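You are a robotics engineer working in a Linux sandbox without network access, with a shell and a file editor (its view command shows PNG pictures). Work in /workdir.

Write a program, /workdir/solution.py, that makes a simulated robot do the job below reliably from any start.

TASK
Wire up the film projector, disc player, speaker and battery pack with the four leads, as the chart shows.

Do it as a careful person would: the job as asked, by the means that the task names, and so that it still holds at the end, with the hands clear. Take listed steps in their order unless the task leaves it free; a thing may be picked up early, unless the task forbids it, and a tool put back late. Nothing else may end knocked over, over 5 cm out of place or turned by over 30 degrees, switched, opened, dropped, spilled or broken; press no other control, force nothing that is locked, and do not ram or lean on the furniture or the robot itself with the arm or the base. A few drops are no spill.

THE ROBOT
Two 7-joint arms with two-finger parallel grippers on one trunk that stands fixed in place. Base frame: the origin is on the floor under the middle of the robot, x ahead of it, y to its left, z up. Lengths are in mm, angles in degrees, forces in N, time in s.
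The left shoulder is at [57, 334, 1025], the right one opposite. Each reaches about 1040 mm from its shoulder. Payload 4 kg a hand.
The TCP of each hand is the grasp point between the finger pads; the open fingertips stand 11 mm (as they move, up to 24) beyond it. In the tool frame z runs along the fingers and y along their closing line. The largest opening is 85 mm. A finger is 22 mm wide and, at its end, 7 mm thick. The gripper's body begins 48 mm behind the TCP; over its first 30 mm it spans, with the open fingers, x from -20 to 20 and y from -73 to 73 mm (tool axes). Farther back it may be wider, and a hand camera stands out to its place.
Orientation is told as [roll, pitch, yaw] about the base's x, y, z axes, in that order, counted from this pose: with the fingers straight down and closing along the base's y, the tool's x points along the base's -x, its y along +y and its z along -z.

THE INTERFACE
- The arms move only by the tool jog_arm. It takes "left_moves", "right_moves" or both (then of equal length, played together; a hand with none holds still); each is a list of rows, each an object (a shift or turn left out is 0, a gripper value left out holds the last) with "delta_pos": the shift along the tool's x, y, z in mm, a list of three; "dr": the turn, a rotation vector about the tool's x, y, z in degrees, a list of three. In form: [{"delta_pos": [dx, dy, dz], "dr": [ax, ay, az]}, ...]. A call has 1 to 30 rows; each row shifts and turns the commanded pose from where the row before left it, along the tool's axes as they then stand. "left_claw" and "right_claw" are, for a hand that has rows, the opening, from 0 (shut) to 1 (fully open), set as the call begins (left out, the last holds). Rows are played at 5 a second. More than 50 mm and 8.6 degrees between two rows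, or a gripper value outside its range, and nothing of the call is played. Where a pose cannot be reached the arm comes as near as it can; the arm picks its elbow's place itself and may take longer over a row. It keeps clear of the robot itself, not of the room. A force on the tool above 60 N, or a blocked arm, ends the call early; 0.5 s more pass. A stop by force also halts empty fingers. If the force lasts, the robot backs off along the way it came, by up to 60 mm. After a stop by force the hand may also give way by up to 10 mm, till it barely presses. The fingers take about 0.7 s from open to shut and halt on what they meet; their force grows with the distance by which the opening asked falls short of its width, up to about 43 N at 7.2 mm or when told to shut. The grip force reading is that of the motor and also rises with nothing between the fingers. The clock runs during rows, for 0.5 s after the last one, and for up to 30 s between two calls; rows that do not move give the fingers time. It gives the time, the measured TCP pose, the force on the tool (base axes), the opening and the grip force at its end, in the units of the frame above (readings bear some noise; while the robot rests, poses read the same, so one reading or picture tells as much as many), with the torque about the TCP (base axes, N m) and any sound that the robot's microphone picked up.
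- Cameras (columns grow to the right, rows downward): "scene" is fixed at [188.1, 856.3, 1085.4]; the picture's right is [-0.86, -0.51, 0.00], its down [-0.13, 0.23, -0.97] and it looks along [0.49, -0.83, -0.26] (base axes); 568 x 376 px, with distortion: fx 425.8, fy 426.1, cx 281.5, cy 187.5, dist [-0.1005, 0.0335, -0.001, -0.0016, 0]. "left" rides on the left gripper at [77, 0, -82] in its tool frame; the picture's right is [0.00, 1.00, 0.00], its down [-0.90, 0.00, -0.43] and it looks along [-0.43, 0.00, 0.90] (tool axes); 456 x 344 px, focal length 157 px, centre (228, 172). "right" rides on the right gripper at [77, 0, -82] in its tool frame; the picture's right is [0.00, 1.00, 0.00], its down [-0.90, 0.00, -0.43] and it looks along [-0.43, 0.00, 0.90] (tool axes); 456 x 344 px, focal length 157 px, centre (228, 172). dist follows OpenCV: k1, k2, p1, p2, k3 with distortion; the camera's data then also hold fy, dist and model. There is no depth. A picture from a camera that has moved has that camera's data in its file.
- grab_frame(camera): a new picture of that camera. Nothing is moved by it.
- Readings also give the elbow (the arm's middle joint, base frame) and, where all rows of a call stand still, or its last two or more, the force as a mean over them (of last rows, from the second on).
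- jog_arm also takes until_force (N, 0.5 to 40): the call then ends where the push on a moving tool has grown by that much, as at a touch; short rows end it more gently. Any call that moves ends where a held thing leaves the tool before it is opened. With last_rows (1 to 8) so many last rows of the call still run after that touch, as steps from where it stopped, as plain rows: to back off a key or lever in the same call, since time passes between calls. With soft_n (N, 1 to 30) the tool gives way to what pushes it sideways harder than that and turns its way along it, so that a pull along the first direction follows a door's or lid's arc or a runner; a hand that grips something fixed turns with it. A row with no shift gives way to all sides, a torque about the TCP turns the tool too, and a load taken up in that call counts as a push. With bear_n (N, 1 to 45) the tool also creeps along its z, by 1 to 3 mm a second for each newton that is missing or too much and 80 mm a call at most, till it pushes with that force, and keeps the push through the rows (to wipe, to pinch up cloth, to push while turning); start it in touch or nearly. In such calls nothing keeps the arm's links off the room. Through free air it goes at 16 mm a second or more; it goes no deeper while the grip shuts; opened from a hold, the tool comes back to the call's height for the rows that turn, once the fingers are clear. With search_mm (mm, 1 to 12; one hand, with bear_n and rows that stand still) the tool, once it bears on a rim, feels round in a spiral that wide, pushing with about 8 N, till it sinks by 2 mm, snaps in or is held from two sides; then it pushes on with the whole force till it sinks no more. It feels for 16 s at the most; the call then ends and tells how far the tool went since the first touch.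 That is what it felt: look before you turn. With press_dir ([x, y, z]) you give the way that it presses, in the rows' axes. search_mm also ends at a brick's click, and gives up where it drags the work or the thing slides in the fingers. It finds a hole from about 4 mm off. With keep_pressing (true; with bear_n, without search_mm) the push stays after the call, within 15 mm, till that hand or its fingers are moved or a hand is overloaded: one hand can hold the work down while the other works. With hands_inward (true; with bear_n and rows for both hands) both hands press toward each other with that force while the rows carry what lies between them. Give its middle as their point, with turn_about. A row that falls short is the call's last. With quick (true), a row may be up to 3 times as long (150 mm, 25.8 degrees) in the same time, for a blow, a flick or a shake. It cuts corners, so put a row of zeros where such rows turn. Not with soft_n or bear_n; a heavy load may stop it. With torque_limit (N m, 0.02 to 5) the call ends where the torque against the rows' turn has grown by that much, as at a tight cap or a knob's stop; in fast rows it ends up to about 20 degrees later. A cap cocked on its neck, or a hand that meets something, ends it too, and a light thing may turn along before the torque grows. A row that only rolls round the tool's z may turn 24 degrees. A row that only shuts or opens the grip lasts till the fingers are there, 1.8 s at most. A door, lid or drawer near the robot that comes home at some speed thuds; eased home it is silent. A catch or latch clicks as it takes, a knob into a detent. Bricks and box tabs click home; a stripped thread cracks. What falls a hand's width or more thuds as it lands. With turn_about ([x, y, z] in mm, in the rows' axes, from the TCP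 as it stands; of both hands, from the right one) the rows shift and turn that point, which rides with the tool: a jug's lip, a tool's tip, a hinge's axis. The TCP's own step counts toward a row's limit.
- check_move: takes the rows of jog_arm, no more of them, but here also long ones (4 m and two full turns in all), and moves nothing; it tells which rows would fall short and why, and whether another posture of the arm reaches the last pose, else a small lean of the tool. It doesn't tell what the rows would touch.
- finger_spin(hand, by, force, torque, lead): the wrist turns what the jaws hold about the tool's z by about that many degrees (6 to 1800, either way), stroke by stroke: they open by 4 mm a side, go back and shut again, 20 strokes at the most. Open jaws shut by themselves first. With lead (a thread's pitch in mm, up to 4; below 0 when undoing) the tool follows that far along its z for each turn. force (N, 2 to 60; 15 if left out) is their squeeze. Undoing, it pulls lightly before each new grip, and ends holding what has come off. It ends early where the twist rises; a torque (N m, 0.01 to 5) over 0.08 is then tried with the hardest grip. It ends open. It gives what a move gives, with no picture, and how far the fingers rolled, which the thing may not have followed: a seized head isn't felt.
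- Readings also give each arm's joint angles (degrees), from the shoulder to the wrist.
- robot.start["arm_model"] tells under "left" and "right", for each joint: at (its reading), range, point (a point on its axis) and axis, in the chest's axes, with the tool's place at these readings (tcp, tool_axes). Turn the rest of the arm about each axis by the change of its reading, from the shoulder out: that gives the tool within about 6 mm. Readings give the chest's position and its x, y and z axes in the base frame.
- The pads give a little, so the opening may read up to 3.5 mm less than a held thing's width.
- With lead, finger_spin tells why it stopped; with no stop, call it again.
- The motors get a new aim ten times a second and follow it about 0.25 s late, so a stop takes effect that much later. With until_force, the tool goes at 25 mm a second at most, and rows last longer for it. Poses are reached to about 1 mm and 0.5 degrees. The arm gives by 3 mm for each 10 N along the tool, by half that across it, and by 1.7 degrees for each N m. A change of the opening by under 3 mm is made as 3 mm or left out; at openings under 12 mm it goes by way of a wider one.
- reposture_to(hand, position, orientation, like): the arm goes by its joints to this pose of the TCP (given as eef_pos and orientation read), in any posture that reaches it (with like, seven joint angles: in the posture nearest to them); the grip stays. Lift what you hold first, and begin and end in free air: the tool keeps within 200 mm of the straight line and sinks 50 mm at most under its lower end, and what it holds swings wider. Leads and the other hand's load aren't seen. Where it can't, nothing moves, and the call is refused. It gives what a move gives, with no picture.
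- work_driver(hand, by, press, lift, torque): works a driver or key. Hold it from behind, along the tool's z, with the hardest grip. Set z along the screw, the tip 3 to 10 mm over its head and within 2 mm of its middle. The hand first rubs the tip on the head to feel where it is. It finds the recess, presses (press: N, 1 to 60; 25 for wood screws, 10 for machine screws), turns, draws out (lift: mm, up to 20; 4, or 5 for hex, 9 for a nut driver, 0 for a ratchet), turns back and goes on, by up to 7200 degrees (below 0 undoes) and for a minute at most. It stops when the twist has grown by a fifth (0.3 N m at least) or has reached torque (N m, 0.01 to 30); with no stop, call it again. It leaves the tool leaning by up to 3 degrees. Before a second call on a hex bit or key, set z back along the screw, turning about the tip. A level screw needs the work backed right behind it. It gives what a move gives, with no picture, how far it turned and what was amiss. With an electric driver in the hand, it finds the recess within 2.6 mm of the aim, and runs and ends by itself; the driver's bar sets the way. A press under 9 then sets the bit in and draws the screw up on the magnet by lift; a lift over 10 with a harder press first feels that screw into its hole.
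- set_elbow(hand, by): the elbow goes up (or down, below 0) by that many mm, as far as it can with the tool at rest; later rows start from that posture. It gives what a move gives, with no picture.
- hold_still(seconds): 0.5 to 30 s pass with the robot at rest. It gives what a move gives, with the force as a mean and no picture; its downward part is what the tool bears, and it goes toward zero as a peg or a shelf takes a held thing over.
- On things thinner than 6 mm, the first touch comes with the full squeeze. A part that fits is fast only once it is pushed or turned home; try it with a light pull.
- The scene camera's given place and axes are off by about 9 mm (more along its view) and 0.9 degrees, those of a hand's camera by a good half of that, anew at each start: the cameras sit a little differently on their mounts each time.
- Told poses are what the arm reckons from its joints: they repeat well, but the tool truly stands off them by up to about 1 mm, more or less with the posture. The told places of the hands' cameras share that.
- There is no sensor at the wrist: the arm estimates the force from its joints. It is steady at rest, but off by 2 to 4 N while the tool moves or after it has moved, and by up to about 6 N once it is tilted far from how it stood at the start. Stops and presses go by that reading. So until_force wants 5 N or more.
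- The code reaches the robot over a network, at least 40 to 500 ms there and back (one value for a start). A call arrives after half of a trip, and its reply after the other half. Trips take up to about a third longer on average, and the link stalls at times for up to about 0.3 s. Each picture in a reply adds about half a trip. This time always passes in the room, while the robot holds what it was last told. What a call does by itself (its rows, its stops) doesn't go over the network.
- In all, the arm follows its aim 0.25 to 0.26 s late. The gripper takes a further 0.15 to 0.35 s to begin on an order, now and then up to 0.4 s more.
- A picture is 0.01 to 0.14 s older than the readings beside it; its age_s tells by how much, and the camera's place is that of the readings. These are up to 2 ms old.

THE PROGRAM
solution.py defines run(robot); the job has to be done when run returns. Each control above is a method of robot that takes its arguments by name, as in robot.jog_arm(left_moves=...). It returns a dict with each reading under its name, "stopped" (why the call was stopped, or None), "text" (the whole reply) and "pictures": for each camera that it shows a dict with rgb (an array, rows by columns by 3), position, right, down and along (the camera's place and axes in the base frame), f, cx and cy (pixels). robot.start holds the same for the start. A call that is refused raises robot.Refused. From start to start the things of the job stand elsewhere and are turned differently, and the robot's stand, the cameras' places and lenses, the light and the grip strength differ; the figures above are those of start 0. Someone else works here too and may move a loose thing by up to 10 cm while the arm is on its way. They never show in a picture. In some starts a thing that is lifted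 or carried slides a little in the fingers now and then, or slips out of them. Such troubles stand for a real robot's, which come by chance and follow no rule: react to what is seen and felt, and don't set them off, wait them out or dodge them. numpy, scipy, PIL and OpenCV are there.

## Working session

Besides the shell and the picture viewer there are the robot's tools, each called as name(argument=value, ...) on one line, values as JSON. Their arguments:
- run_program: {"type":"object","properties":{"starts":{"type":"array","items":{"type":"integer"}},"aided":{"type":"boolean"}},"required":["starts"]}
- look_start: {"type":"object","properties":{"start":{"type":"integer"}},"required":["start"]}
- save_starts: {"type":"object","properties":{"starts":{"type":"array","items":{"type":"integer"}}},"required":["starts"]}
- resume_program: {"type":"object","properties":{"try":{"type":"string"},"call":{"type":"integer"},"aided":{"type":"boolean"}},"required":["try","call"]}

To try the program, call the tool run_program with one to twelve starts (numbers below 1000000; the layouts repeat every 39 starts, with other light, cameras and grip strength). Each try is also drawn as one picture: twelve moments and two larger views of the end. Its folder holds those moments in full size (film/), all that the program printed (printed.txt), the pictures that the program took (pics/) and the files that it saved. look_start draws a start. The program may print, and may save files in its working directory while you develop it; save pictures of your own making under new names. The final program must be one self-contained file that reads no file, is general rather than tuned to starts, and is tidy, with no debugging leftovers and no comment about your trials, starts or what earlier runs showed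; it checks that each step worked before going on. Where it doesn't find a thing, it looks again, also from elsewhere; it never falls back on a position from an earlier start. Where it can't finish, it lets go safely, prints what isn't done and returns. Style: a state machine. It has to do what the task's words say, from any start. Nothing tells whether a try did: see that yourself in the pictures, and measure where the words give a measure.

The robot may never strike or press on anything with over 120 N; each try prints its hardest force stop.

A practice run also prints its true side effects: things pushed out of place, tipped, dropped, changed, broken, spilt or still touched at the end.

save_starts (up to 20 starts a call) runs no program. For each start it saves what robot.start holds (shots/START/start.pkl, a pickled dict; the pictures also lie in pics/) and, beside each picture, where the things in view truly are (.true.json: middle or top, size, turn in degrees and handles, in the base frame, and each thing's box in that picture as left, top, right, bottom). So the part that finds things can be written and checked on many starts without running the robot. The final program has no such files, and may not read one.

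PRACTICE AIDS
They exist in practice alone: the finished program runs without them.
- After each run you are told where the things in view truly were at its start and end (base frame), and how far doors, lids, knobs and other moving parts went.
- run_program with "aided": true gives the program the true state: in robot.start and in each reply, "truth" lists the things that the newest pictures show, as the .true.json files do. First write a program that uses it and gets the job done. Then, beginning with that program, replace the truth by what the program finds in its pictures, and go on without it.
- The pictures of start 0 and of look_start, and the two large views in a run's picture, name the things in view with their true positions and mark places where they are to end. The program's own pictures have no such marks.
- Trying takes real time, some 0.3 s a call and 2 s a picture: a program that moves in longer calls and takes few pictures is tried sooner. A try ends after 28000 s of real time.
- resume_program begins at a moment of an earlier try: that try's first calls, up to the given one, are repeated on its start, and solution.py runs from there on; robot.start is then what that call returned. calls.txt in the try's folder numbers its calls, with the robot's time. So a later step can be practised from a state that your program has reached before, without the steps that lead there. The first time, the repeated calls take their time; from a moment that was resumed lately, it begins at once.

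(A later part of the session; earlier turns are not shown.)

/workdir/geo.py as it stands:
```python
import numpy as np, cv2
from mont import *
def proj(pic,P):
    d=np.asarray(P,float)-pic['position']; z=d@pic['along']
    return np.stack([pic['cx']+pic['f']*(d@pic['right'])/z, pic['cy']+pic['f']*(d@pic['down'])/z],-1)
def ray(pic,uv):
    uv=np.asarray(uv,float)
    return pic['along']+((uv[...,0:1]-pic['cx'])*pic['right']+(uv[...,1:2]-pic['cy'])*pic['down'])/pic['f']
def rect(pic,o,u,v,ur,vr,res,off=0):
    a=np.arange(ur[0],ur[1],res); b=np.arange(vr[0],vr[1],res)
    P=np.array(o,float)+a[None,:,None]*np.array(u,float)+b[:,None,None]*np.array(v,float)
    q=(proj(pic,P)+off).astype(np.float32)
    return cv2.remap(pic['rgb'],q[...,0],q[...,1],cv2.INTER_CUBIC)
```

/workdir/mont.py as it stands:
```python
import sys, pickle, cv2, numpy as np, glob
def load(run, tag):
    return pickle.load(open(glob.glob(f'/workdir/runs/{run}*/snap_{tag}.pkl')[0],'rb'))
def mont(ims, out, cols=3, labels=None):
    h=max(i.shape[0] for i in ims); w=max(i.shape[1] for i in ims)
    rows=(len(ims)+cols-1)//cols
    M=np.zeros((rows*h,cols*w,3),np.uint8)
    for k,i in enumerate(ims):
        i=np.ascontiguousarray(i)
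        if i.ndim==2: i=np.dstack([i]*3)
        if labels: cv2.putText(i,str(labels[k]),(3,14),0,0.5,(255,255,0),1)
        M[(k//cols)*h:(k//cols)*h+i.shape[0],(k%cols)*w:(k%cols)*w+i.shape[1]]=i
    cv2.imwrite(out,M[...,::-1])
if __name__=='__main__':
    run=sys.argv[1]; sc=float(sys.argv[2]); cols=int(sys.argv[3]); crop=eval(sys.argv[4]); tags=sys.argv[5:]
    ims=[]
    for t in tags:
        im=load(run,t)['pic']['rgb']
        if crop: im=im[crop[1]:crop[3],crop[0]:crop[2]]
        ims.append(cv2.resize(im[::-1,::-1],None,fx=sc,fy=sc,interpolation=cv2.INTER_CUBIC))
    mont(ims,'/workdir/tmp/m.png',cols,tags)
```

View /workdir/tmp/m.png

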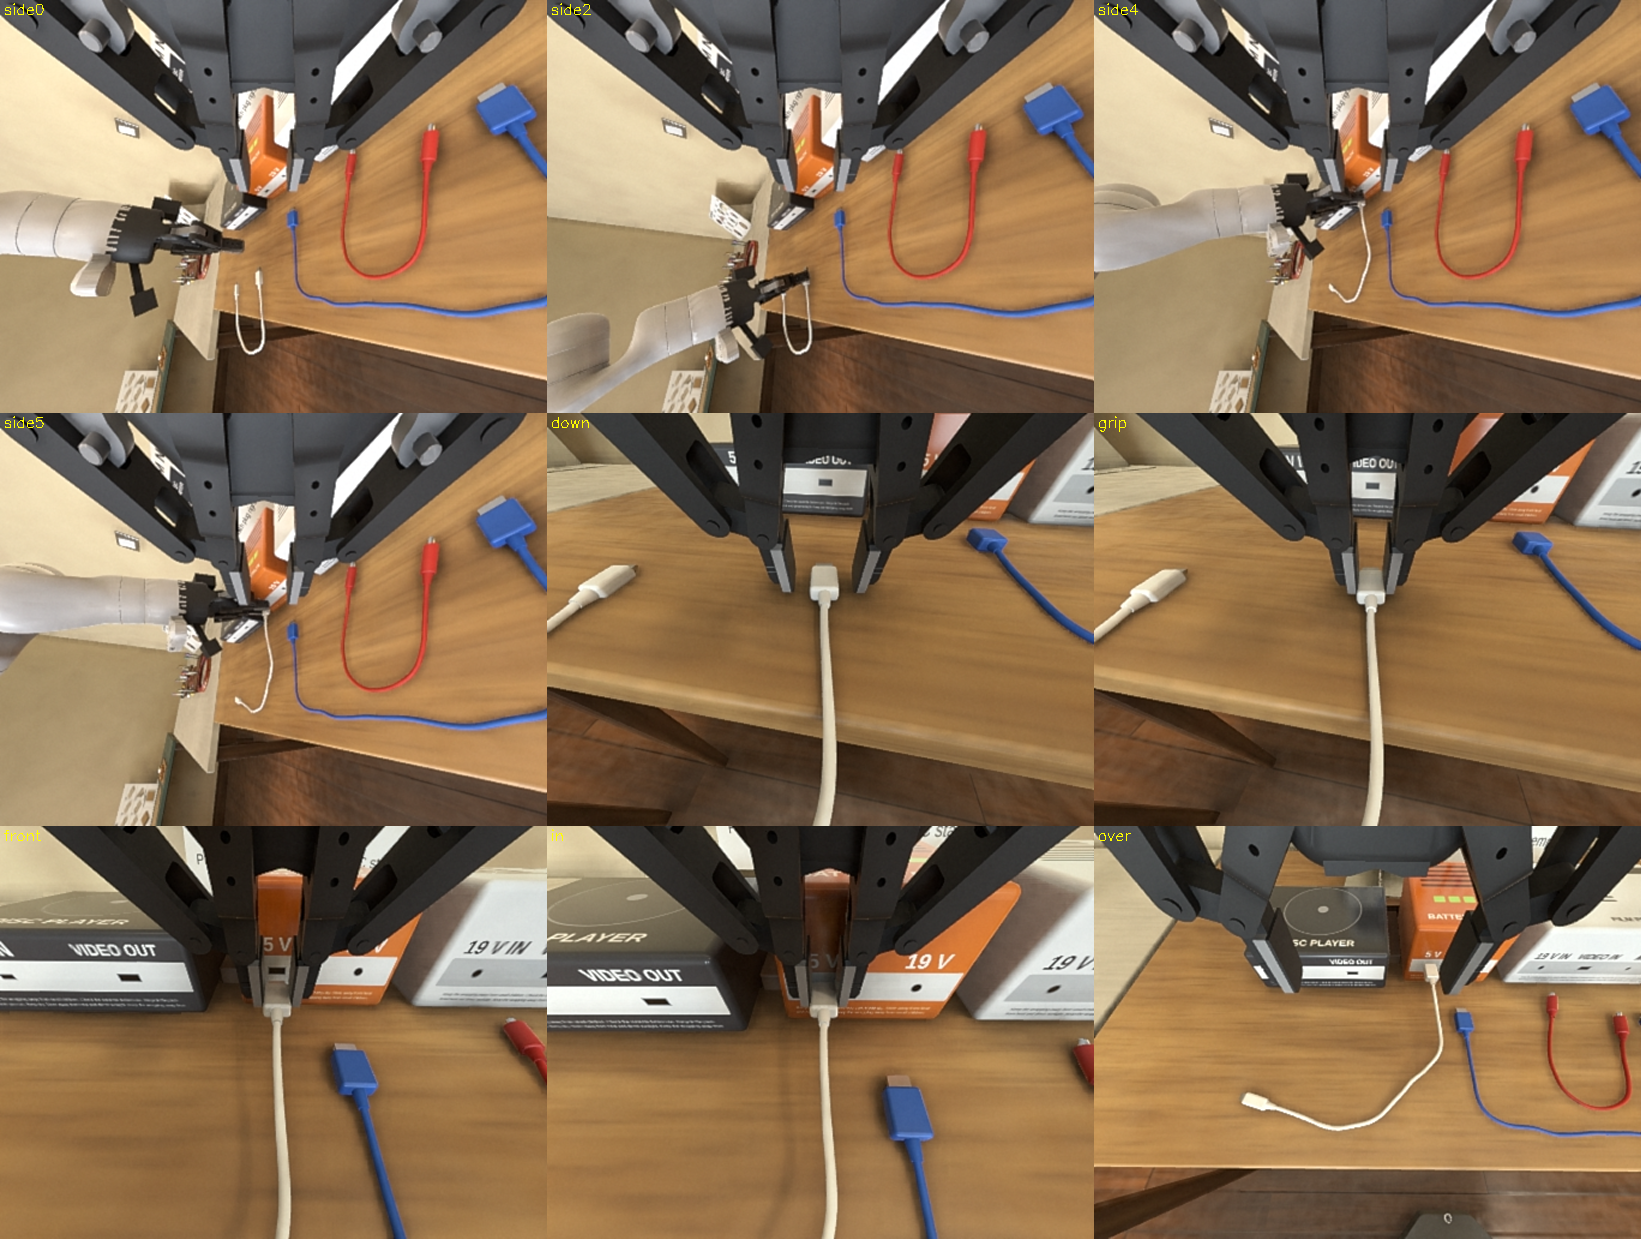

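```bash
cd /workdir; cat > base.py <<'EOF'
import numpy as np, pickle, time, os
from scipy.spatial.transform import Rotation as Rot
R0 = np.diag([-1.0, 1.0, -1.0])
def rpy(o): return Rot.from_euler('xyz', o, degrees=True).as_matrix() @ R0
STILL = [{'delta_pos': [0, 0, 0]}]
class Bot:
    def __init__(s, robot):
        s.r = robot; s.last = robot.start; s.n = 0
        s.cmd = {h: s.pose(h) for h in ('left', 'right')}
    def pose(s, h):
        return np.array(s.last[h + '_eef_pos'], float), rpy(s.last[h + '_orientation'])
    def rows(s, p0, R0_, p1, R1, step=40., turn=7.):
        rv = Rot.from_matrix(R0_.T @ R1).as_rotvec()
        n = max(1, int(np.ceil(max(np.linalg.norm(p1 - p0) / step, np.degrees(np.linalg.norm(rv)) / turn))))
        out = []
        for i in range(n):
            Ri = R0_ @ Rot.from_rotvec(rv * i / n).as_matrix()
            out.append({'delta_pos': (Ri.T @ (p1 - p0) / n).tolist(), 'dr': np.degrees(rv / n).tolist()})
        return out
    def jog(s, h, rows, claw=None, **k):
        k[h + '_moves'] = rows
        if claw is not None: k[h + '_claw'] = claw
        s.last = s.r.jog_arm(**k)
        if s.last['stopped']: s.cmd[h] = s.pose(h)
        return s.last
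    def go(s, h, p, R=None, claw=None, step=40., quiet=False, **k):
        p0, Rc = s.cmd[h]
        if R is None: R = Rc
        p = np.array(p, float)
        rows = s.rows(p0, Rc, p, R, step)
        s.cmd[h] = (p, R)
        for i in range(0, len(rows), 30):
            if s.jog(h, rows[i:i + 30], claw, **k)['stopped']: break
        if np.linalg.norm(s.pose(h)[0] - s.cmd[h][0]) > 6 and not k: s.cmd[h] = s.pose(h); print('RESYNC')
        if not quiet: s.show(h, 'go %s' % np.round(p, 1).tolist())
        return s.last
    def show(s, h, tag=''):
        l = s.last
        print(tag, 't', l['t'], l[h + '_eef_pos'], l[h + '_orientation'], 'F', l[h + '_contact_force'], 'w', l[h + '_grip_width'], (l['stopped'] or '')[17:90], l.get('heard', ''), l.get('the %s tool went since the first touch' % h, ''))
    def snap(s, cam, tag):
        r = s.r.grab_frame(camera=cam)
        d = {k: v for k, v in r.items() if k != 'pictures'}
        d['pic'] = dict(r['pictures'][cam]); d['last'] = {k: v for k, v in s.last.items() if k != 'pictures'}
        pickle.dump(d, open('snap_%s.pkl' % tag, 'wb'))
        return r
def tr(r, name):
    return [(t['centre'], t['yaw'], t['tilt']) for t in r.get('truth', []) if t['name'] == name]
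EOF
cat > exp3.py <<'EOF'
def run(robot):
    b = Bot(robot)
    b.go('right', [420, -480, 1000], rpy([0, 0, 0]))
    h = 'left'
    k = 0
    for y0 in (370, 180, -45):
        for yaw, th, dist, z in [(0, 35, 90, 860), (-25, 30, 75, 830), (25, 30, 75, 830), (0, 5, 50, 800), (0, 45, 60, 850), (0, 20, 45, 795)]:
            a = np.radians(yaw)
            b.go(h, [(715 if y0 > 300 else 730) - dist * np.cos(a), y0 - dist * np.sin(a), z], rpy([0, -th, yaw]), quiet=True)
            r = b.snap(h, 'L%d' % k); k += 1
    print([x for x in r if x != 'truth'])
    b.go(h, [650, 100, 800], rpy([0, -20, 0]))
    for ax in (1, 2, 0):
        for d in (0.5, 0.5, 0.5, 0.5, -0.5, -0.5, -0.5, -0.5):
            p = b.cmd[h][0].copy(); p[ax] += d
            b.go(h, p)
    b.go(h, [420, 480, 1000], rpy([0, 0, 0]))
    h = 'right'; k = 0
    for y0 in (-45, -265):
        for yaw, th, dist, z in [(0, 35, 90, 860), (-25, 30, 75, 830), (25, 30, 75, 830), (0, 10, 60, 800), (0, 45, 60, 850), (0, 20, 45, 795)]:
            a = np.radians(yaw)
            b.go(h, [730 - dist * np.cos(a), y0 - dist * np.sin(a), z], rpy([0, -th, yaw]), quiet=True)
            r = b.snap(h, 'R%d' % k); k += 1
    b.go(h, [600, -100, 900], rpy([0, -20, 0]))
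    for c in (1, .75, .5, .25, .12, 0):
        b.jog(h, STILL * 3, claw=c); b.snap(h, 'c%d' % (c * 100)); print(b.last[h + '_grip_width'])
EOF
cat base.py exp3.py > solution.py
```

```text
(no output)
```

run_program(starts=[0], aided=true)

```text
start 0: the program ran to its end; ended at 112 s after 100 calls; force stops 0; side effects: none; picture: runs/005_start0/film.png
truly, at the start (base frame, mm): white lead middle [457.0, 356.0, 738.0]; white plug middle [537.0, 439.0, 745.0], turned -81.0 degrees; white plug middle [560.0, 301.0, 745.0], turned -81.0 degrees; blue lead middle [546.0, 33.0, 742.0]; blue plug middle [654.0, 166.0, 746.0], turned -91.0 degrees; blue plug middle [648.0, -104.0, 746.0], turned -91.0 degrees; red lead middle [589.0, 18.0, 742.0]; red plug middle [686.0, 26.0, 746.0], turned -113.0 degrees; red plug middle [651.0, -57.0, 746.0], turned -113.0 degrees; green lead middle [558.0, -234.0, 742.0]; green plug middle [654.0, -197.0, 745.0], turned -98.0 degrees; green plug middle [640.0, -296.0, 745.0], turned -98.0 degrees
truly, at the end (base frame, mm): white lead middle [457.0, 356.0, 738.0]; white plug middle [537.0, 439.0, 745.0], turned -81.0 degrees; white plug middle [560.0, 301.0, 745.0], turned -81.0 degrees; blue lead middle [546.0, 33.0, 742.0]; blue plug middle [654.0, 166.0, 746.0], turned -91.0 degrees; blue plug middle [648.0, -104.0, 746.0], turned -91.0 degrees; red lead middle [589.0, 18.0, 742.0]; red plug middle [686.0, 26.0, 746.0], turned -113.0 degrees; red plug middle [651.0, -57.0, 746.0], turned -113.0 degrees; green lead middle [558.0, -234.0, 742.0]; green plug middle [654.0, -197.0, 745.0], turned -98.0 degrees; green plug middle [640.0, -296.0, 745.0], turned -98.0 degrees; film projector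 middle [821.0, -45.0, 788.0], turned -90.0 degrees; speaker middle [810.0, -265.0, 825.0], turned -90.0 degrees; battery pack middle [810.0, 180.0, 788.0], turned -90.0 degrees
   
go [650.0, 101.5, 800.0] t 48.5 [649.1, 101.3, 800.1] [0.0, -19.8, -0.1] F [0.8, -2.9, -1.1] w 85.2   
go [650.0, 102.0, 800.0] t 49.3 [649.1, 101.3, 800.1] [0.0, -19.8, -0.1] F [0.8, -3.0, -1.1] w 85.2   
go [650.0, 101.5, 800.0] t 50.2 [649.1, 101.3, 800.1] [0.0, -19.8, -0.1] F [0.8, -2.9, -1.1] w 85.2   
go [650.0, 101.0, 800.0] t 51.0 [649.1, 101.3, 800.1] [0.0, -19.8, -0.1] F [0.9, -2.9, -1.2] w 85.2   
go [650.0, 100.5, 800.0] t 51.9 [649.6, 100.4, 800.2] [0.0, -19.8, -0.1] F [-1.7, -0.5, 1.2] w 85.2   
go [650.0, 100.0, 800.0] t 52.7 [649.6, 100.5, 800.2] [0.0, -19.8, -0.1] F [-1.7, -0.5, 1.3] w 85.2   
go [650.0, 100.0, 800.5] t 53.5 [649.6, 100.4, 800.2] [0.0, -19.8, -0.1] F [-1.7, -0.5, 1.3] w 85.2   
go [650.0, 100.0, 801.0] t 54.4 [648.9, 99.8, 801.5] [0.0, -19.8, -0.1] F [-2.4, -0.6, -1.7] w 85.2   
go [650.0, 100.0, 801.5] t 55.2 [648.9, 99.8, 801.4] [0.0, -19.8, -0.1] F [-2.4, -0.6, -1.7] w 85.2   
go [650.0, 100.0, 802.0] t 56.1 [649.7, 100.4, 802.2] [0.0, -19.8, -0.1] F [-1.5, -1.4, -0.6] w 85.2   
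go [650.0, 100.0, 801.5] t 56.9 [649.7, 100.2, 802.2] [0.0, -19.8, -0.1] F [-1.5, -1.3, -0.5] w 85.2   
go [650.0, 100.0, 801.0] t 57.8 [649.6, 100.3, 801.0] [0.0, -19.8, -0.1] F [0.4, -1.5, 0.1] w 85.2   
go [650.0, 100.0, 800.5] t 58.6 [649.6, 100.3, 801.1] [0.0, -19.8, -0.1] F [0.4, -1.5, 0.1] w 85.2   
go [650.0, 100.0, 800.0] t 59.5 [649.6, 100.5, 800.0] [0.0, -19.8, -0.1] F [0.2, -2.0, 0.6] w 85.2   
go [650.5, 100.0, 800.0] t 60.3 [649.6, 100.5, 800.0] [0.0, -19.8, -0.1] F [0.2, -2.1, 0.7] w 85.2   
go [651.0, 100.0, 800.0] t 61.1 [650.0, 99.4, 800.1] [0.0, -19.8, -0.1] F [-1.2, -0.8, 0.5] w 85.2   
go [651.5, 100.0, 800.0] t 62.0 [651.0, 99.9, 800.1] [0.0, -19.8, -0.1] F [-0.2, -1.3, 0.4] w 85.2   
go [652.0, 100.0, 800.0] t 62.8 [650.9, 99.9, 800.0] [0.0, -19.8, -0.1] F [-0.2, -1.1, 0.3] w 85.2   
go [651.5, 100.0, 800.0] t 63.7 [650.9, 99.9, 800.1] [0.0, -19.8, -0.1] F [-0.1, -1.3, 0.4] w 85.2   
go [651.0, 100.0, 800.0] t 64.5 [650.9, 99.9, 800.1] [0.0, -19.8, -0.1] F [-0.1, -1.3, 0.3] w 85.2   
go [650.5, 100.0, 800.0] t 65.4 [649.8, 99.5, 800.2] [0.0, -19.8, -0.1] F [0.9, -0.9, -0.4] w 85.2   
go [650.0, 100.0, 800.0] t 66.2 [649.3, 100.5, 800.1] [0.0, -19.8, -0.1] F [0.4, -1.1, 1.2] w 85.2   
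go [420.0, 480.0, 1000.0] t 69.5 [420.3, 480.4, 1000.4] [-0.4, -0.1, -0.4] F [1.1, -4.1, 0.5] w 85.2   
go [600.0, -100.0, 900.0] t 101.1 [599.8, -100.4, 899.6] [-0.2, -19.9, 0.1] F [0.8, -0.4, -1.3] w 85.2   
85.2
64.3
42.4
21.2
10.4
0.0
```

```bash
cd /workdir; cat > ba0.py <<'EOF'
from geo import *
from scipy.spatial.transform import Rotation as Rot
from scipy.optimize import least_squares
np.set_printoptions(precision=2,suppress=True,linewidth=150)
S=np.array([[715,414,775],[715,324,775],[730,213,775],[730,147,775],[730,50.5,775],[730,-13,775],[730,-77,775],[730,-140.5,775],[730,-265,775.]])
SZ=[(9,3.5),(15,5.5),(13,5.5),(6,6),(6,6),(15,5.5),(4,4),(4,4),(4,4)]
def toolR(pic):
    r,d,a=pic['right'],pic['down'],pic['along']
    C=np.stack([r,d,a],1); u,_,vt=np.linalg.svd(C); return u@vt
def corrected(pic,x):
    C=toolR(pic); C2=C@Rot.from_rotvec(np.radians(x[3:6])).as_matrix()
    return dict(pic,position=pic['position']+C@x[:3],right=C2[:,0],down=C2[:,1],along=C2[:,2])
def blob(pic,P,sz,rng):
    res=0.25
    im=rect(pic,P,[0,-1,0],[0,0,-1],(-16,16.01),(-9,9.01),res).astype(float).mean(2)
    bg=np.median(im); 
    m=(im<0.6*bg).astype(np.uint8)
    n,lab,st,cen=cv2.connectedComponentsWithStats(m)
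    best=None
    for i in range(1,n):
        x,y,w,h,a=st[i]
        if x<3 or y<3 or x+w>im.shape[1]-3 or y+h>im.shape[0]-3: continue
        if abs(w*res-sz[0])>2.5 or abs(h*res-sz[1])>2.5: continue
        near=cv2.dilate((lab==i).astype(np.uint8),np.ones((11,11)))>0
        ring=(cv2.dilate(near.astype(np.uint8),np.ones((7,7)))>0)&~near
        if im[ring].min()<0.6*bg: continue
        b=np.median(im[ring]); wgt=np.clip(0.9*b-im,0,None)*near
        yy,xx=np.mgrid[:im.shape[0],:im.shape[1]]
        u=(wgt*xx).sum()/wgt.sum()*res-16; v=(wgt*yy).sum()/wgt.sum()*res-9
        best=(proj(pic,P+np.array([0,-u,-v])),w*res,h*res)
    return best
for side,n in (('L',18),('R',12)):
    pics=[load('005',f'{side}{k}')['pic'] for k in range(n)]
    x=np.zeros(6); X=S.copy()
    for it in range(3):
        obs=[]
        for k,p in enumerate(pics):
            pc=corrected(p,x)
            for j in range(9):
                if np.linalg.norm(X[j]-p['position'])>260: continue
                b=blob(pc,X[j],SZ[j],8)
                if b: obs.append((k,j,b[0],b[1:]))
        def res(v):
            pcs=[corrected(p,v[:6]) for p in pics]; Y=v[6:].reshape(-1,3)
            return np.concatenate([proj(pcs[k],Y[j])-uv for k,j,uv,_ in obs]+[(Y-S).ravel()*0.003])
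        r=least_squares(res,np.r_[x,X.ravel()],loss='soft_l1',f_scale=0.5)
        x=r.x[:6]; X=r.x[6:].reshape(-1,3)
    e=r.fun[:2*len(obs)]
    print(side,len(obs),'cam',x,'rms',e.std(),'sd',np.sqrt(np.diag(np.linalg.inv(r.jac.T@r.jac)))[:6]*e.std())
    for j in range(9): print(j,X[j],sum(o[1]==j for o in obs),np.mean([o[3] for o in obs if o[1]==j] or [0],0))
    for k in range(n): print(k,[(o[1],np.round(e[2*i:2*i+2],1).tolist()) for i,o in enumerate(obs) if o[0]==k])
    np.save(f'tmp/cam0{side}.npy',x)
EOF
python3 ba0.py
```

```text
L 60 cam [ 1.87 -1.26  1.58 -0.53 -0.14 -0.56] rms 0.1354745674293947 sd [0.19 0.16 0.1  0.05 0.03 0.02]
0 [714.85 412.43 776.41] 6 [9.62 3.62]
1 [715.47 322.48 776.46] 10 [15.32  5.7 ]
2 [730.45 211.85 776.21] 10 [13.47  5.83]
3 [729.84 145.79 776.55] 9 [6.42 6.33]
4 [730.29  48.78 776.29] 8 [6.25 6.16]
5 [730.35 -14.23 776.22] 8 [15.    5.56]
6 [730.16 -78.35 776.35] 6 [4.12 4.  ]
7 [ 729.7  -141.23  776.69] 3 [4.25 4.08]
8 [ 730. -265.  775.] 0 0.0
0 [(0, [-0.1, 0.0]), (1, [-0.1, 0.0])]
1 [(0, [0.1, 0.1]), (1, [0.2, 0.1])]
2 [(0, [0.1, 0.3]), (1, [0.0, 0.2]), (2, [-0.3, 0.0])]
3 [(0, [-0.1, 0.0]), (1, [0.0, 0.0]), (2, [0.1, 0.1])]
4 [(0, [0.0, -0.1]), (1, [-0.0, -0.1]), (2, [0.0, -0.1])]
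5 [(0, [-0.1, -0.2]), (2, [0.0, -0.1])]
6 [(1, [0.1, -0.1]), (2, [0.0, 0.0]), (3, [-0.0, -0.0])]
7 [(1, [-0.3, -0.1]), (2, [0.0, -0.1]), (3, [-0.1, 0.0])]
8 [(2, [-0.1, 0.3]), (3, [0.0, 0.3]), (4, [-0.3, 0.1])]
9 [(1, [0.0, -0.0]), (2, [0.1, -0.1]), (3, [0.0, -0.1]), (4, [0.1, -0.1]), (5, [0.1, 0.0])]
10 [(1, [0.0, 0.1]), (2, [0.1, 0.0]), (3, [0.1, 0.1]), (4, [0.2, 0.1])]
11 [(1, [0.1, -0.1]), (2, [-0.0, -0.1]), (3, [-0.1, -0.1]), (4, [-0.1, -0.0]), (5, [-0.2, 0.0])]
12 [(4, [-0.1, -0.3]), (5, [0.0, -0.2]), (6, [-0.0, -0.2]), (7, [-0.0, -0.2])]
13 [(3, [0.0, -0.1]), (4, [0.2, -0.1]), (5, [0.3, -0.0]), (6, [0.2, 0.0])]
14 [(5, [0.0, 0.0]), (6, [0.1, -0.0]), (7, [-0.0, -0.0])]
15 [(3, [-0.2, 0.0]), (5, [-0.4, 0.0]), (6, [-0.4, 0.0])]
16 [(4, [0.2, 0.1]), (5, [0.3, 0.1]), (6, [0.2, 0.1]), (7, [0.1, 0.2])]
17 [(3, [0.1, 0.1]), (4, [-0.1, -0.0]), (5, [-0.1, -0.0]), (6, [-0.0, -0.0])]
R 36 cam [-3.9   6.35 -9.67  0.02 -0.13  0.2 ] rms 0.10918550178147222 sd [0.26 0.25 0.15 0.06 0.05 0.02]
0 [715. 414. 775.] 0 0.0
1 [715. 324. 775.] 0 0.0
2 [730. 213. 775.] 0 0.0
3 [730.9  147.46 776.77] 3 [6.58 6.42]
4 [730.4   49.67 776.9 ] 3 [6.08 6.  ]
5 [730.51 -13.49 776.8 ] 6 [14.83  5.42]
6 [729.99 -77.51 777.07] 9 [4.   3.97]
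7 [ 730.31 -140.5   776.81] 9 [4.11 3.97]
8 [ 730.07 -265.68  776.82] 6 [4.08 3.92]
0 [(4, [0.1, 0.1]), (5, [0.0, 0.1]), (6, [0.0, 0.1]), (7, [-0.0, 0.1])]
1 [(3, [-0.0, 0.0]), (4, [-0.0, -0.1]), (5, [-0.0, 0.0]), (6, [-0.2, 0.1])]
2 [(5, [-0.1, -0.0]), (6, [0.1, -0.1]), (7, [-0.1, -0.2])]
3 [(3, [0.0, 0.1]), (5, [0.0, -0.0]), (6, [-0.0, 0.0])]
4 [(4, [-0.1, 0.0]), (5, [-0.1, 0.0]), (6, [-0.1, 0.0]), (7, [-0.1, -0.0])]
5 [(3, [-0.0, -0.1]), (5, [0.2, -0.1]), (6, [0.2, -0.0]), (7, [0.1, 0.0])]
6 [(7, [0.2, -0.1]), (8, [0.2, -0.1])]
7 [(6, [-0.0, -0.1]), (7, [0.1, -0.1]), (8, [0.1, -0.0])]
8 [(8, [0.1, -0.1])]
9 [(6, [0.0, -0.1]), (7, [0.0, -0.1]), (8, [-0.0, -0.1])]
10 [(7, [-0.1, 0.1]), (8, [-0.0, 0.1])]
11 [(6, [-0.1, 0.3]), (7, [-0.1, 0.3]), (8, [-0.2, 0.2])]
```

```bash
cd /workdir; cat >> geo.py <<'EOF'
from scipy.spatial.transform import Rotation as Rot
np.set_printoptions(precision=2,suppress=True,linewidth=150)
def toolR(pic):
    r,d,a=pic['right'],pic['down'],pic['along']
    C=np.stack([r,d,a],1); u,_,vt=np.linalg.svd(C); return u@vt
def corrected(pic,x):
    C=toolR(pic); C2=C@Rot.from_rotvec(np.radians(x[3:6])).as_matrix()
    return dict(pic,position=pic['position']+C@x[:3],right=C2[:,0],down=C2[:,1],along=C2[:,2])
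def rpy(o): return Rot.from_euler('xyz', o, degrees=True).as_matrix() @ np.diag([-1.0, 1.0, -1.0])
EOF
python3 -c "
from geo import *
xr=np.load('tmp/cam0R.npy'); xl=np.load('tmp/cam0L.npy')
d=load('004','side0'); p=corrected(d['pic'],xr); T=np.array(d['last']['left_eef_pos'])
im=rect(p,T,[1,0,0],[0,0,-1],(-140,100),(-240,40),1/2.5)
for k in range(0,280,20): cv2.line(im,(0,int(k*2.5)),(600,int(k*2.5)),(255,255,0) if k==240 else (0,160,160))
for k in range(0,240,20): cv2.line(im,(int(k*2.5),0),(int(k*2.5),700),(255,255,0) if k==140 else (0,160,160))
ims=[im]
for t in ('c100','c25'):
    d=load('005',t); p=corrected(d['pic'],xr); T=np.array(d['last']['right_eef_pos']); R=rpy(d['last']['right_orientation'])
    im=rect(p,T+11*R[:,0],-R[:,1],R[:,2],(-55,55),(-60,40),1/5)
    for k in range(0,100,10): cv2.line(im,(0,k*5),(550,k*5),(255,255,0) if k==60 else (0,160,160))
    for k in range(5,110,10): cv2.line(im,(k*5,0),(k*5,500),(255,255,0) if k==55 else (0,160,160))
    ims.append(im)
mont(ims,'tmp/m.png',3)
"
cat > exp4.py <<'EOF'
def settle(b, h, p, R):
    b.go(h, p, R, quiet=True)
def run(robot):
    b = Bot(robot)
    b.go('left', [420, 480, 1000], rpy([0, 0, 0]))
    h = 'right'; th = 20
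    for name, c, yaw, w, hh, sock, L in [('red plug', [651, -57, 746], -23, 12, 12, [730.4, 49.7, 776.9], 48), ('blue plug', [648, -104, 746], -1, 21, 12, [730.4, -13.5, 776.8], 47), ('green plug', [654, -197, 745.5], -8, 11, 11, [730.3, -140.5, 776.8], 52)]:
        c = np.array(c, float); c[2] = 740.8 + hh / 2
        f = np.array([np.cos(np.radians(yaw)), np.sin(np.radians(yaw)), 0])
        R = rpy([0, -th, yaw])
        g = c - (L / 2 - 22 + 8.2) * f; g[2] = 740.8 + 26.3 + 0.7
        b.go(h, g + [0, 0, 60], R, claw=(w + 14) / 85); b.snap(h, name[0] + 'pre')
        b.go(h, g, R, step=20); b.snap(h, name[0] + 'down')
        b.jog(h, STILL * 3, claw=0.0); b.show(h, 'closed')
        r = b.snap(h, name[0] + 'grip'); print(tr(r, name))
        pg, Rg = b.pose(h)
        axis = Rg.T @ (c - pg); axis[1] = 0
        tip = axis + Rg.T @ f * L / 2; tip[1] = 0
        b.go(h, pg + [0, 0, 40], R)
        R = rpy([0, -th, 0]); sock = np.array(sock)
        base = sock - R @ tip
        b.go(h, base + [-15, 0, 0], R)
        r = b.snap(h, name[0] + 'front'); print(tr(r, name))
        for dy, dz in [(3, 0), (2, 0), (1.3, 0), (0.7, 0), (-0.7, 0), (-1.3, 0), (-2, 0), (0, 2), (0, 1.3), (0, .7), (0, -.7), (0, -1.3), (0, -2), (0, 0)]:
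            b.go(h, base + [-12, dy, dz], R, quiet=True)
            b.go(h, base + [-3, dy, dz], R, quiet=True); p0, R0_ = b.pose(h)
            r = b.go(h, base + [5, dy, dz], R, step=2, until_force=8, quiet=True); p1, R1 = b.pose(h)
            print(name, dy, dz, 'before', np.round(p0 + R0_ @ tip - sock, 1), 'after', np.round(p1 + R1 @ tip - sock, 1), r[h + '_contact_force'], bool(r['stopped']), r.get('heard'))
            b.go(h, p1 + [-12, 0, 0], R, quiet=True)
        b.go(h, base + [-3, 0, 0], R, quiet=True)
        for x in range(0, 20, 1):
            r = b.go(h, base + [x, 0, 0], R, quiet=True); p1, R1 = b.pose(h)
            print(x, np.round(p1 + R1 @ tip - sock, 1), r[h + '_contact_force'], r[h + '_orientation'], r.get('heard'), r['stopped'])
            if r[h + '_contact_force'][0] < -35 or r['stopped']: break
        r = b.snap(h, name[0] + 'in'); print(tr(r, name))
        b.go(h, b.pose(h)[0], R)
        b.jog(h, STILL * 3, claw=(w + 14) / 85)
        b.go(h, b.pose(h)[0] + [-20, 0, 60], R)
        r = b.snap(h, name[0] + 'after'); print(tr(r, name))
    b.go(h, [600, -100, 900], rpy([0, 0, 0]), claw=1)
    r = b.snap(h, 'over')
EOF
cat base.py exp4.py > solution.py
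```

```text
(no output)
```

View /workdir/tmp/m.png

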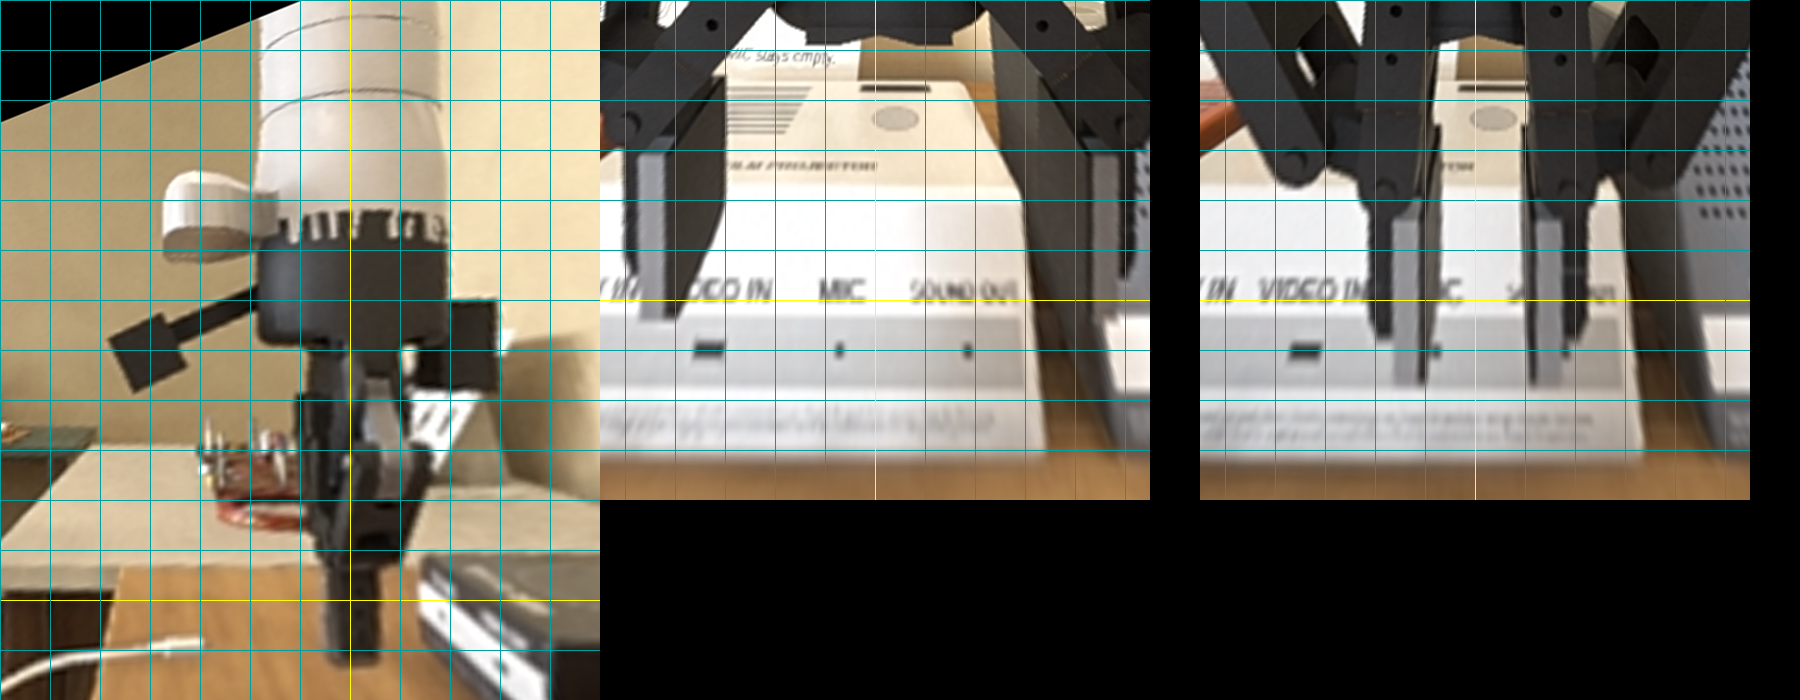

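run_program(starts=[0], aided=true)

```text
start 0: the program ran to its end; ended at 273 s after 270 calls; force stops 0; side effects: none; picture: runs/006_start0/film.png
truly, at the start (base frame, mm): white lead middle [457.0, 356.0, 738.0]; white plug middle [537.0, 439.0, 745.0], turned -81.0 degrees; white plug middle [560.0, 301.0, 745.0], turned -81.0 degrees; blue lead middle [546.0, 33.0, 742.0]; blue plug middle [654.0, 166.0, 746.0], turned -91.0 degrees; blue plug middle [648.0, -104.0, 746.0], turned -91.0 degrees; red lead middle [589.0, 18.0, 742.0]; red plug middle [686.0, 26.0, 746.0], turned -113.0 degrees; red plug middle [651.0, -57.0, 746.0], turned -113.0 degrees; green lead middle [558.0, -234.0, 742.0]; green plug middle [654.0, -197.0, 745.0], turned -98.0 degrees; green plug middle [640.0, -296.0, 745.0], turned -98.0 degrees
truly, at the end (base frame, mm): white lead middle [457.0, 356.0, 738.0]; white plug middle [537.0, 439.0, 745.0], turned -81.0 degrees; white plug middle [560.0, 301.0, 745.0], turned -81.0 degrees; blue lead middle [571.0, 73.0, 748.0]; blue plug middle [653.0, 166.0, 746.0], turned -100.0 degrees; blue plug middle [716.0, -13.0, 776.0], turned -90.0 degrees; red lead middle [630.0, 75.0, 749.0]; red plug middle [689.0, 35.0, 746.0], turned -148.0 degrees; red plug middle [712.0, 50.0, 773.0], turned -90.0 degrees; green lead middle [602.0, -185.0, 753.0]; green plug middle [718.0, -140.0, 775.0], turned -90.0 degrees; green plug middle [643.0, -294.0, 746.0], turned -128.0 degrees; film projector middle [822.0, -45.0, 788.0], turned -90.0 degrees; speaker middle [810.0, -265.0, 825.0], turned -90.0 degrees; battery pack middle [810.0, 180.0, 788.0], turned -90.0 degrees
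fter [ 3.8 -0.6  0.1] [-3.4, 3.4, 1.6] False None
green plug 0 2 before [-2.  -0.5  2.6] after [ 3.9 -0.1  0.8] [-4.4, -0.4, -1.0] False None
green plug 0 1.3 before [-1.9 -0.2  1.4] after [ 3.8 -0.3  0.7] [-5.0, 0.1, 0.4] False None
green plug 0 0.7 before [-1.1 -0.9  1.2] after [ 4.1 -0.3  0.5] [-6.9, 0.6, 2.1] False None
green plug 0 -0.7 before [-1.1 -0.9 -0.4] after [ 1.3 -0.5 -0.7] [0.5, -0.2, -1.4] True None
green plug 0 -1.3 before [-2.7 -0.6 -1.5] after [ 2.4  0.2 -0.7] [-2.0, 1.0, -0.6] True None
green plug 0 -2 before [-2.6 -0.3 -2.2] after [ 0.9 -0.2 -2.7] [-7.9, 0.0, 2.4] False None
green plug 0 0 before [-3.4 -0.3 -0.4] after [ 3.6 -0.2 -0.9] [-2.3, 0.2, 0.4] False None
0 [-0.4 -0.1 -1.3] [0.9, 1.9, 1.4] [0.0, -20.1, -0.1] None None
1 [ 1.4 -0.6 -0.9] [0.8, 2.5, 1.4] [0.0, -20.2, -0.1] None None
2 [ 1.3 -0.6 -0.8] [0.8, 2.5, 1.5] [0.0, -20.2, -0.1] None None
3 [ 2.8 -0.5 -0.8] [0.2, 3.4, 1.6] [0.1, -20.2, -0.1] None None
4 [ 3.3 -0.4 -0.8] [-2.2, 2.9, 1.7] [0.0, -20.1, -0.1] None None
5 [ 3.6 -0.5 -0.7] [-3.1, 3.3, 2.0] [0.0, -20.1, -0.1] None None
6 [ 4.1 -0.3 -0.7] [-4.4, 2.9, 2.9] [0.0, -20.0, -0.1] None None
7 [ 4.2 -0.3 -0.7] [-5.0, 2.7, 2.8] [0.0, -20.0, -0.1] None None
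8 [ 4.7 -0.5 -1. ] [-6.9, 2.8, 3.0] [0.0, -19.9, -0.1] None None
9 [ 4.8 -0.4 -1.1] [-7.1, 3.0, 2.2] [0.0, -19.7, 0.0] None None
10 [ 5.3 -0.2 -1.1] [-8.3, 2.4, 2.5] [-0.1, -19.7, 0.0] None None
11 [ 5.5 -0.2 -1.2] [-9.2, 3.1, 2.4] [-0.1, -19.6, 0.1] None None
12 [ 8.1  0.  -0.9] [-6.1, 2.9, 0.9] [-0.1, -19.8, 0.0] None None
13 [ 8.2 -0.1 -0.9] [-7.2, 2.9, 1.2] [-0.1, -19.7, 0.0] None None
14 [ 8.4  0.  -0.9] [-9.4, 3.2, 1.9] [-0.1, -19.6, 0.1] None None
15 [ 8.9 -0.3 -1.1] [-11.0, 2.2, 3.1] [-0.1, -19.5, 0.0] None None
RESYNC
16 [ 8.9 -0.3 -1.1] [-11.4, 2.1, 3.0] [-0.2, -19.5, 0.0] None None
RESYNC
17 [10.2 -0.1 -2.5] [-22.9, 0.2, 5.8] [0.0, -18.6, 0.1] None None
RESYNC
18 [11.  -0.1 -2.4] [-33.5, -2.4, 6.3] [-0.4, -19.2, 0.4] None None
19 [19.7  0.3 -2.3] [-32.9, -2.8, 3.5] [0.1, -20.1, -0.1] snap None
[([718.0, -140.0, 775.0], -90.0, 92), ([643.0, -294.0, 746.0], -128.0, 90)]
go [712.3, -140.2, 795.8] t 268.5 [712.3, -140.2, 795.6] [0.1, -20.0, -0.1] F [-39.3, -6.3, 12.8] w 10.8   
RESYNC
go [692.4, -133.3, 855.3] t 271.4 [709.2, -133.6, 859.8] [0.8, -22.8, -0.7] F [0.0, 0.1, 0.3] w 24.8   
[([718.0, -140.0, 775.0], -90.0, 92), ([643.0, -294.0, 746.0], -128.0, 90)]
go [600.0, -100.0, 900.0] t 273.0 [599.0, -99.8, 900.0] [0.0, -0.2, -0.1] F [-0.1, 0.1, -0.1] w 85.2
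```

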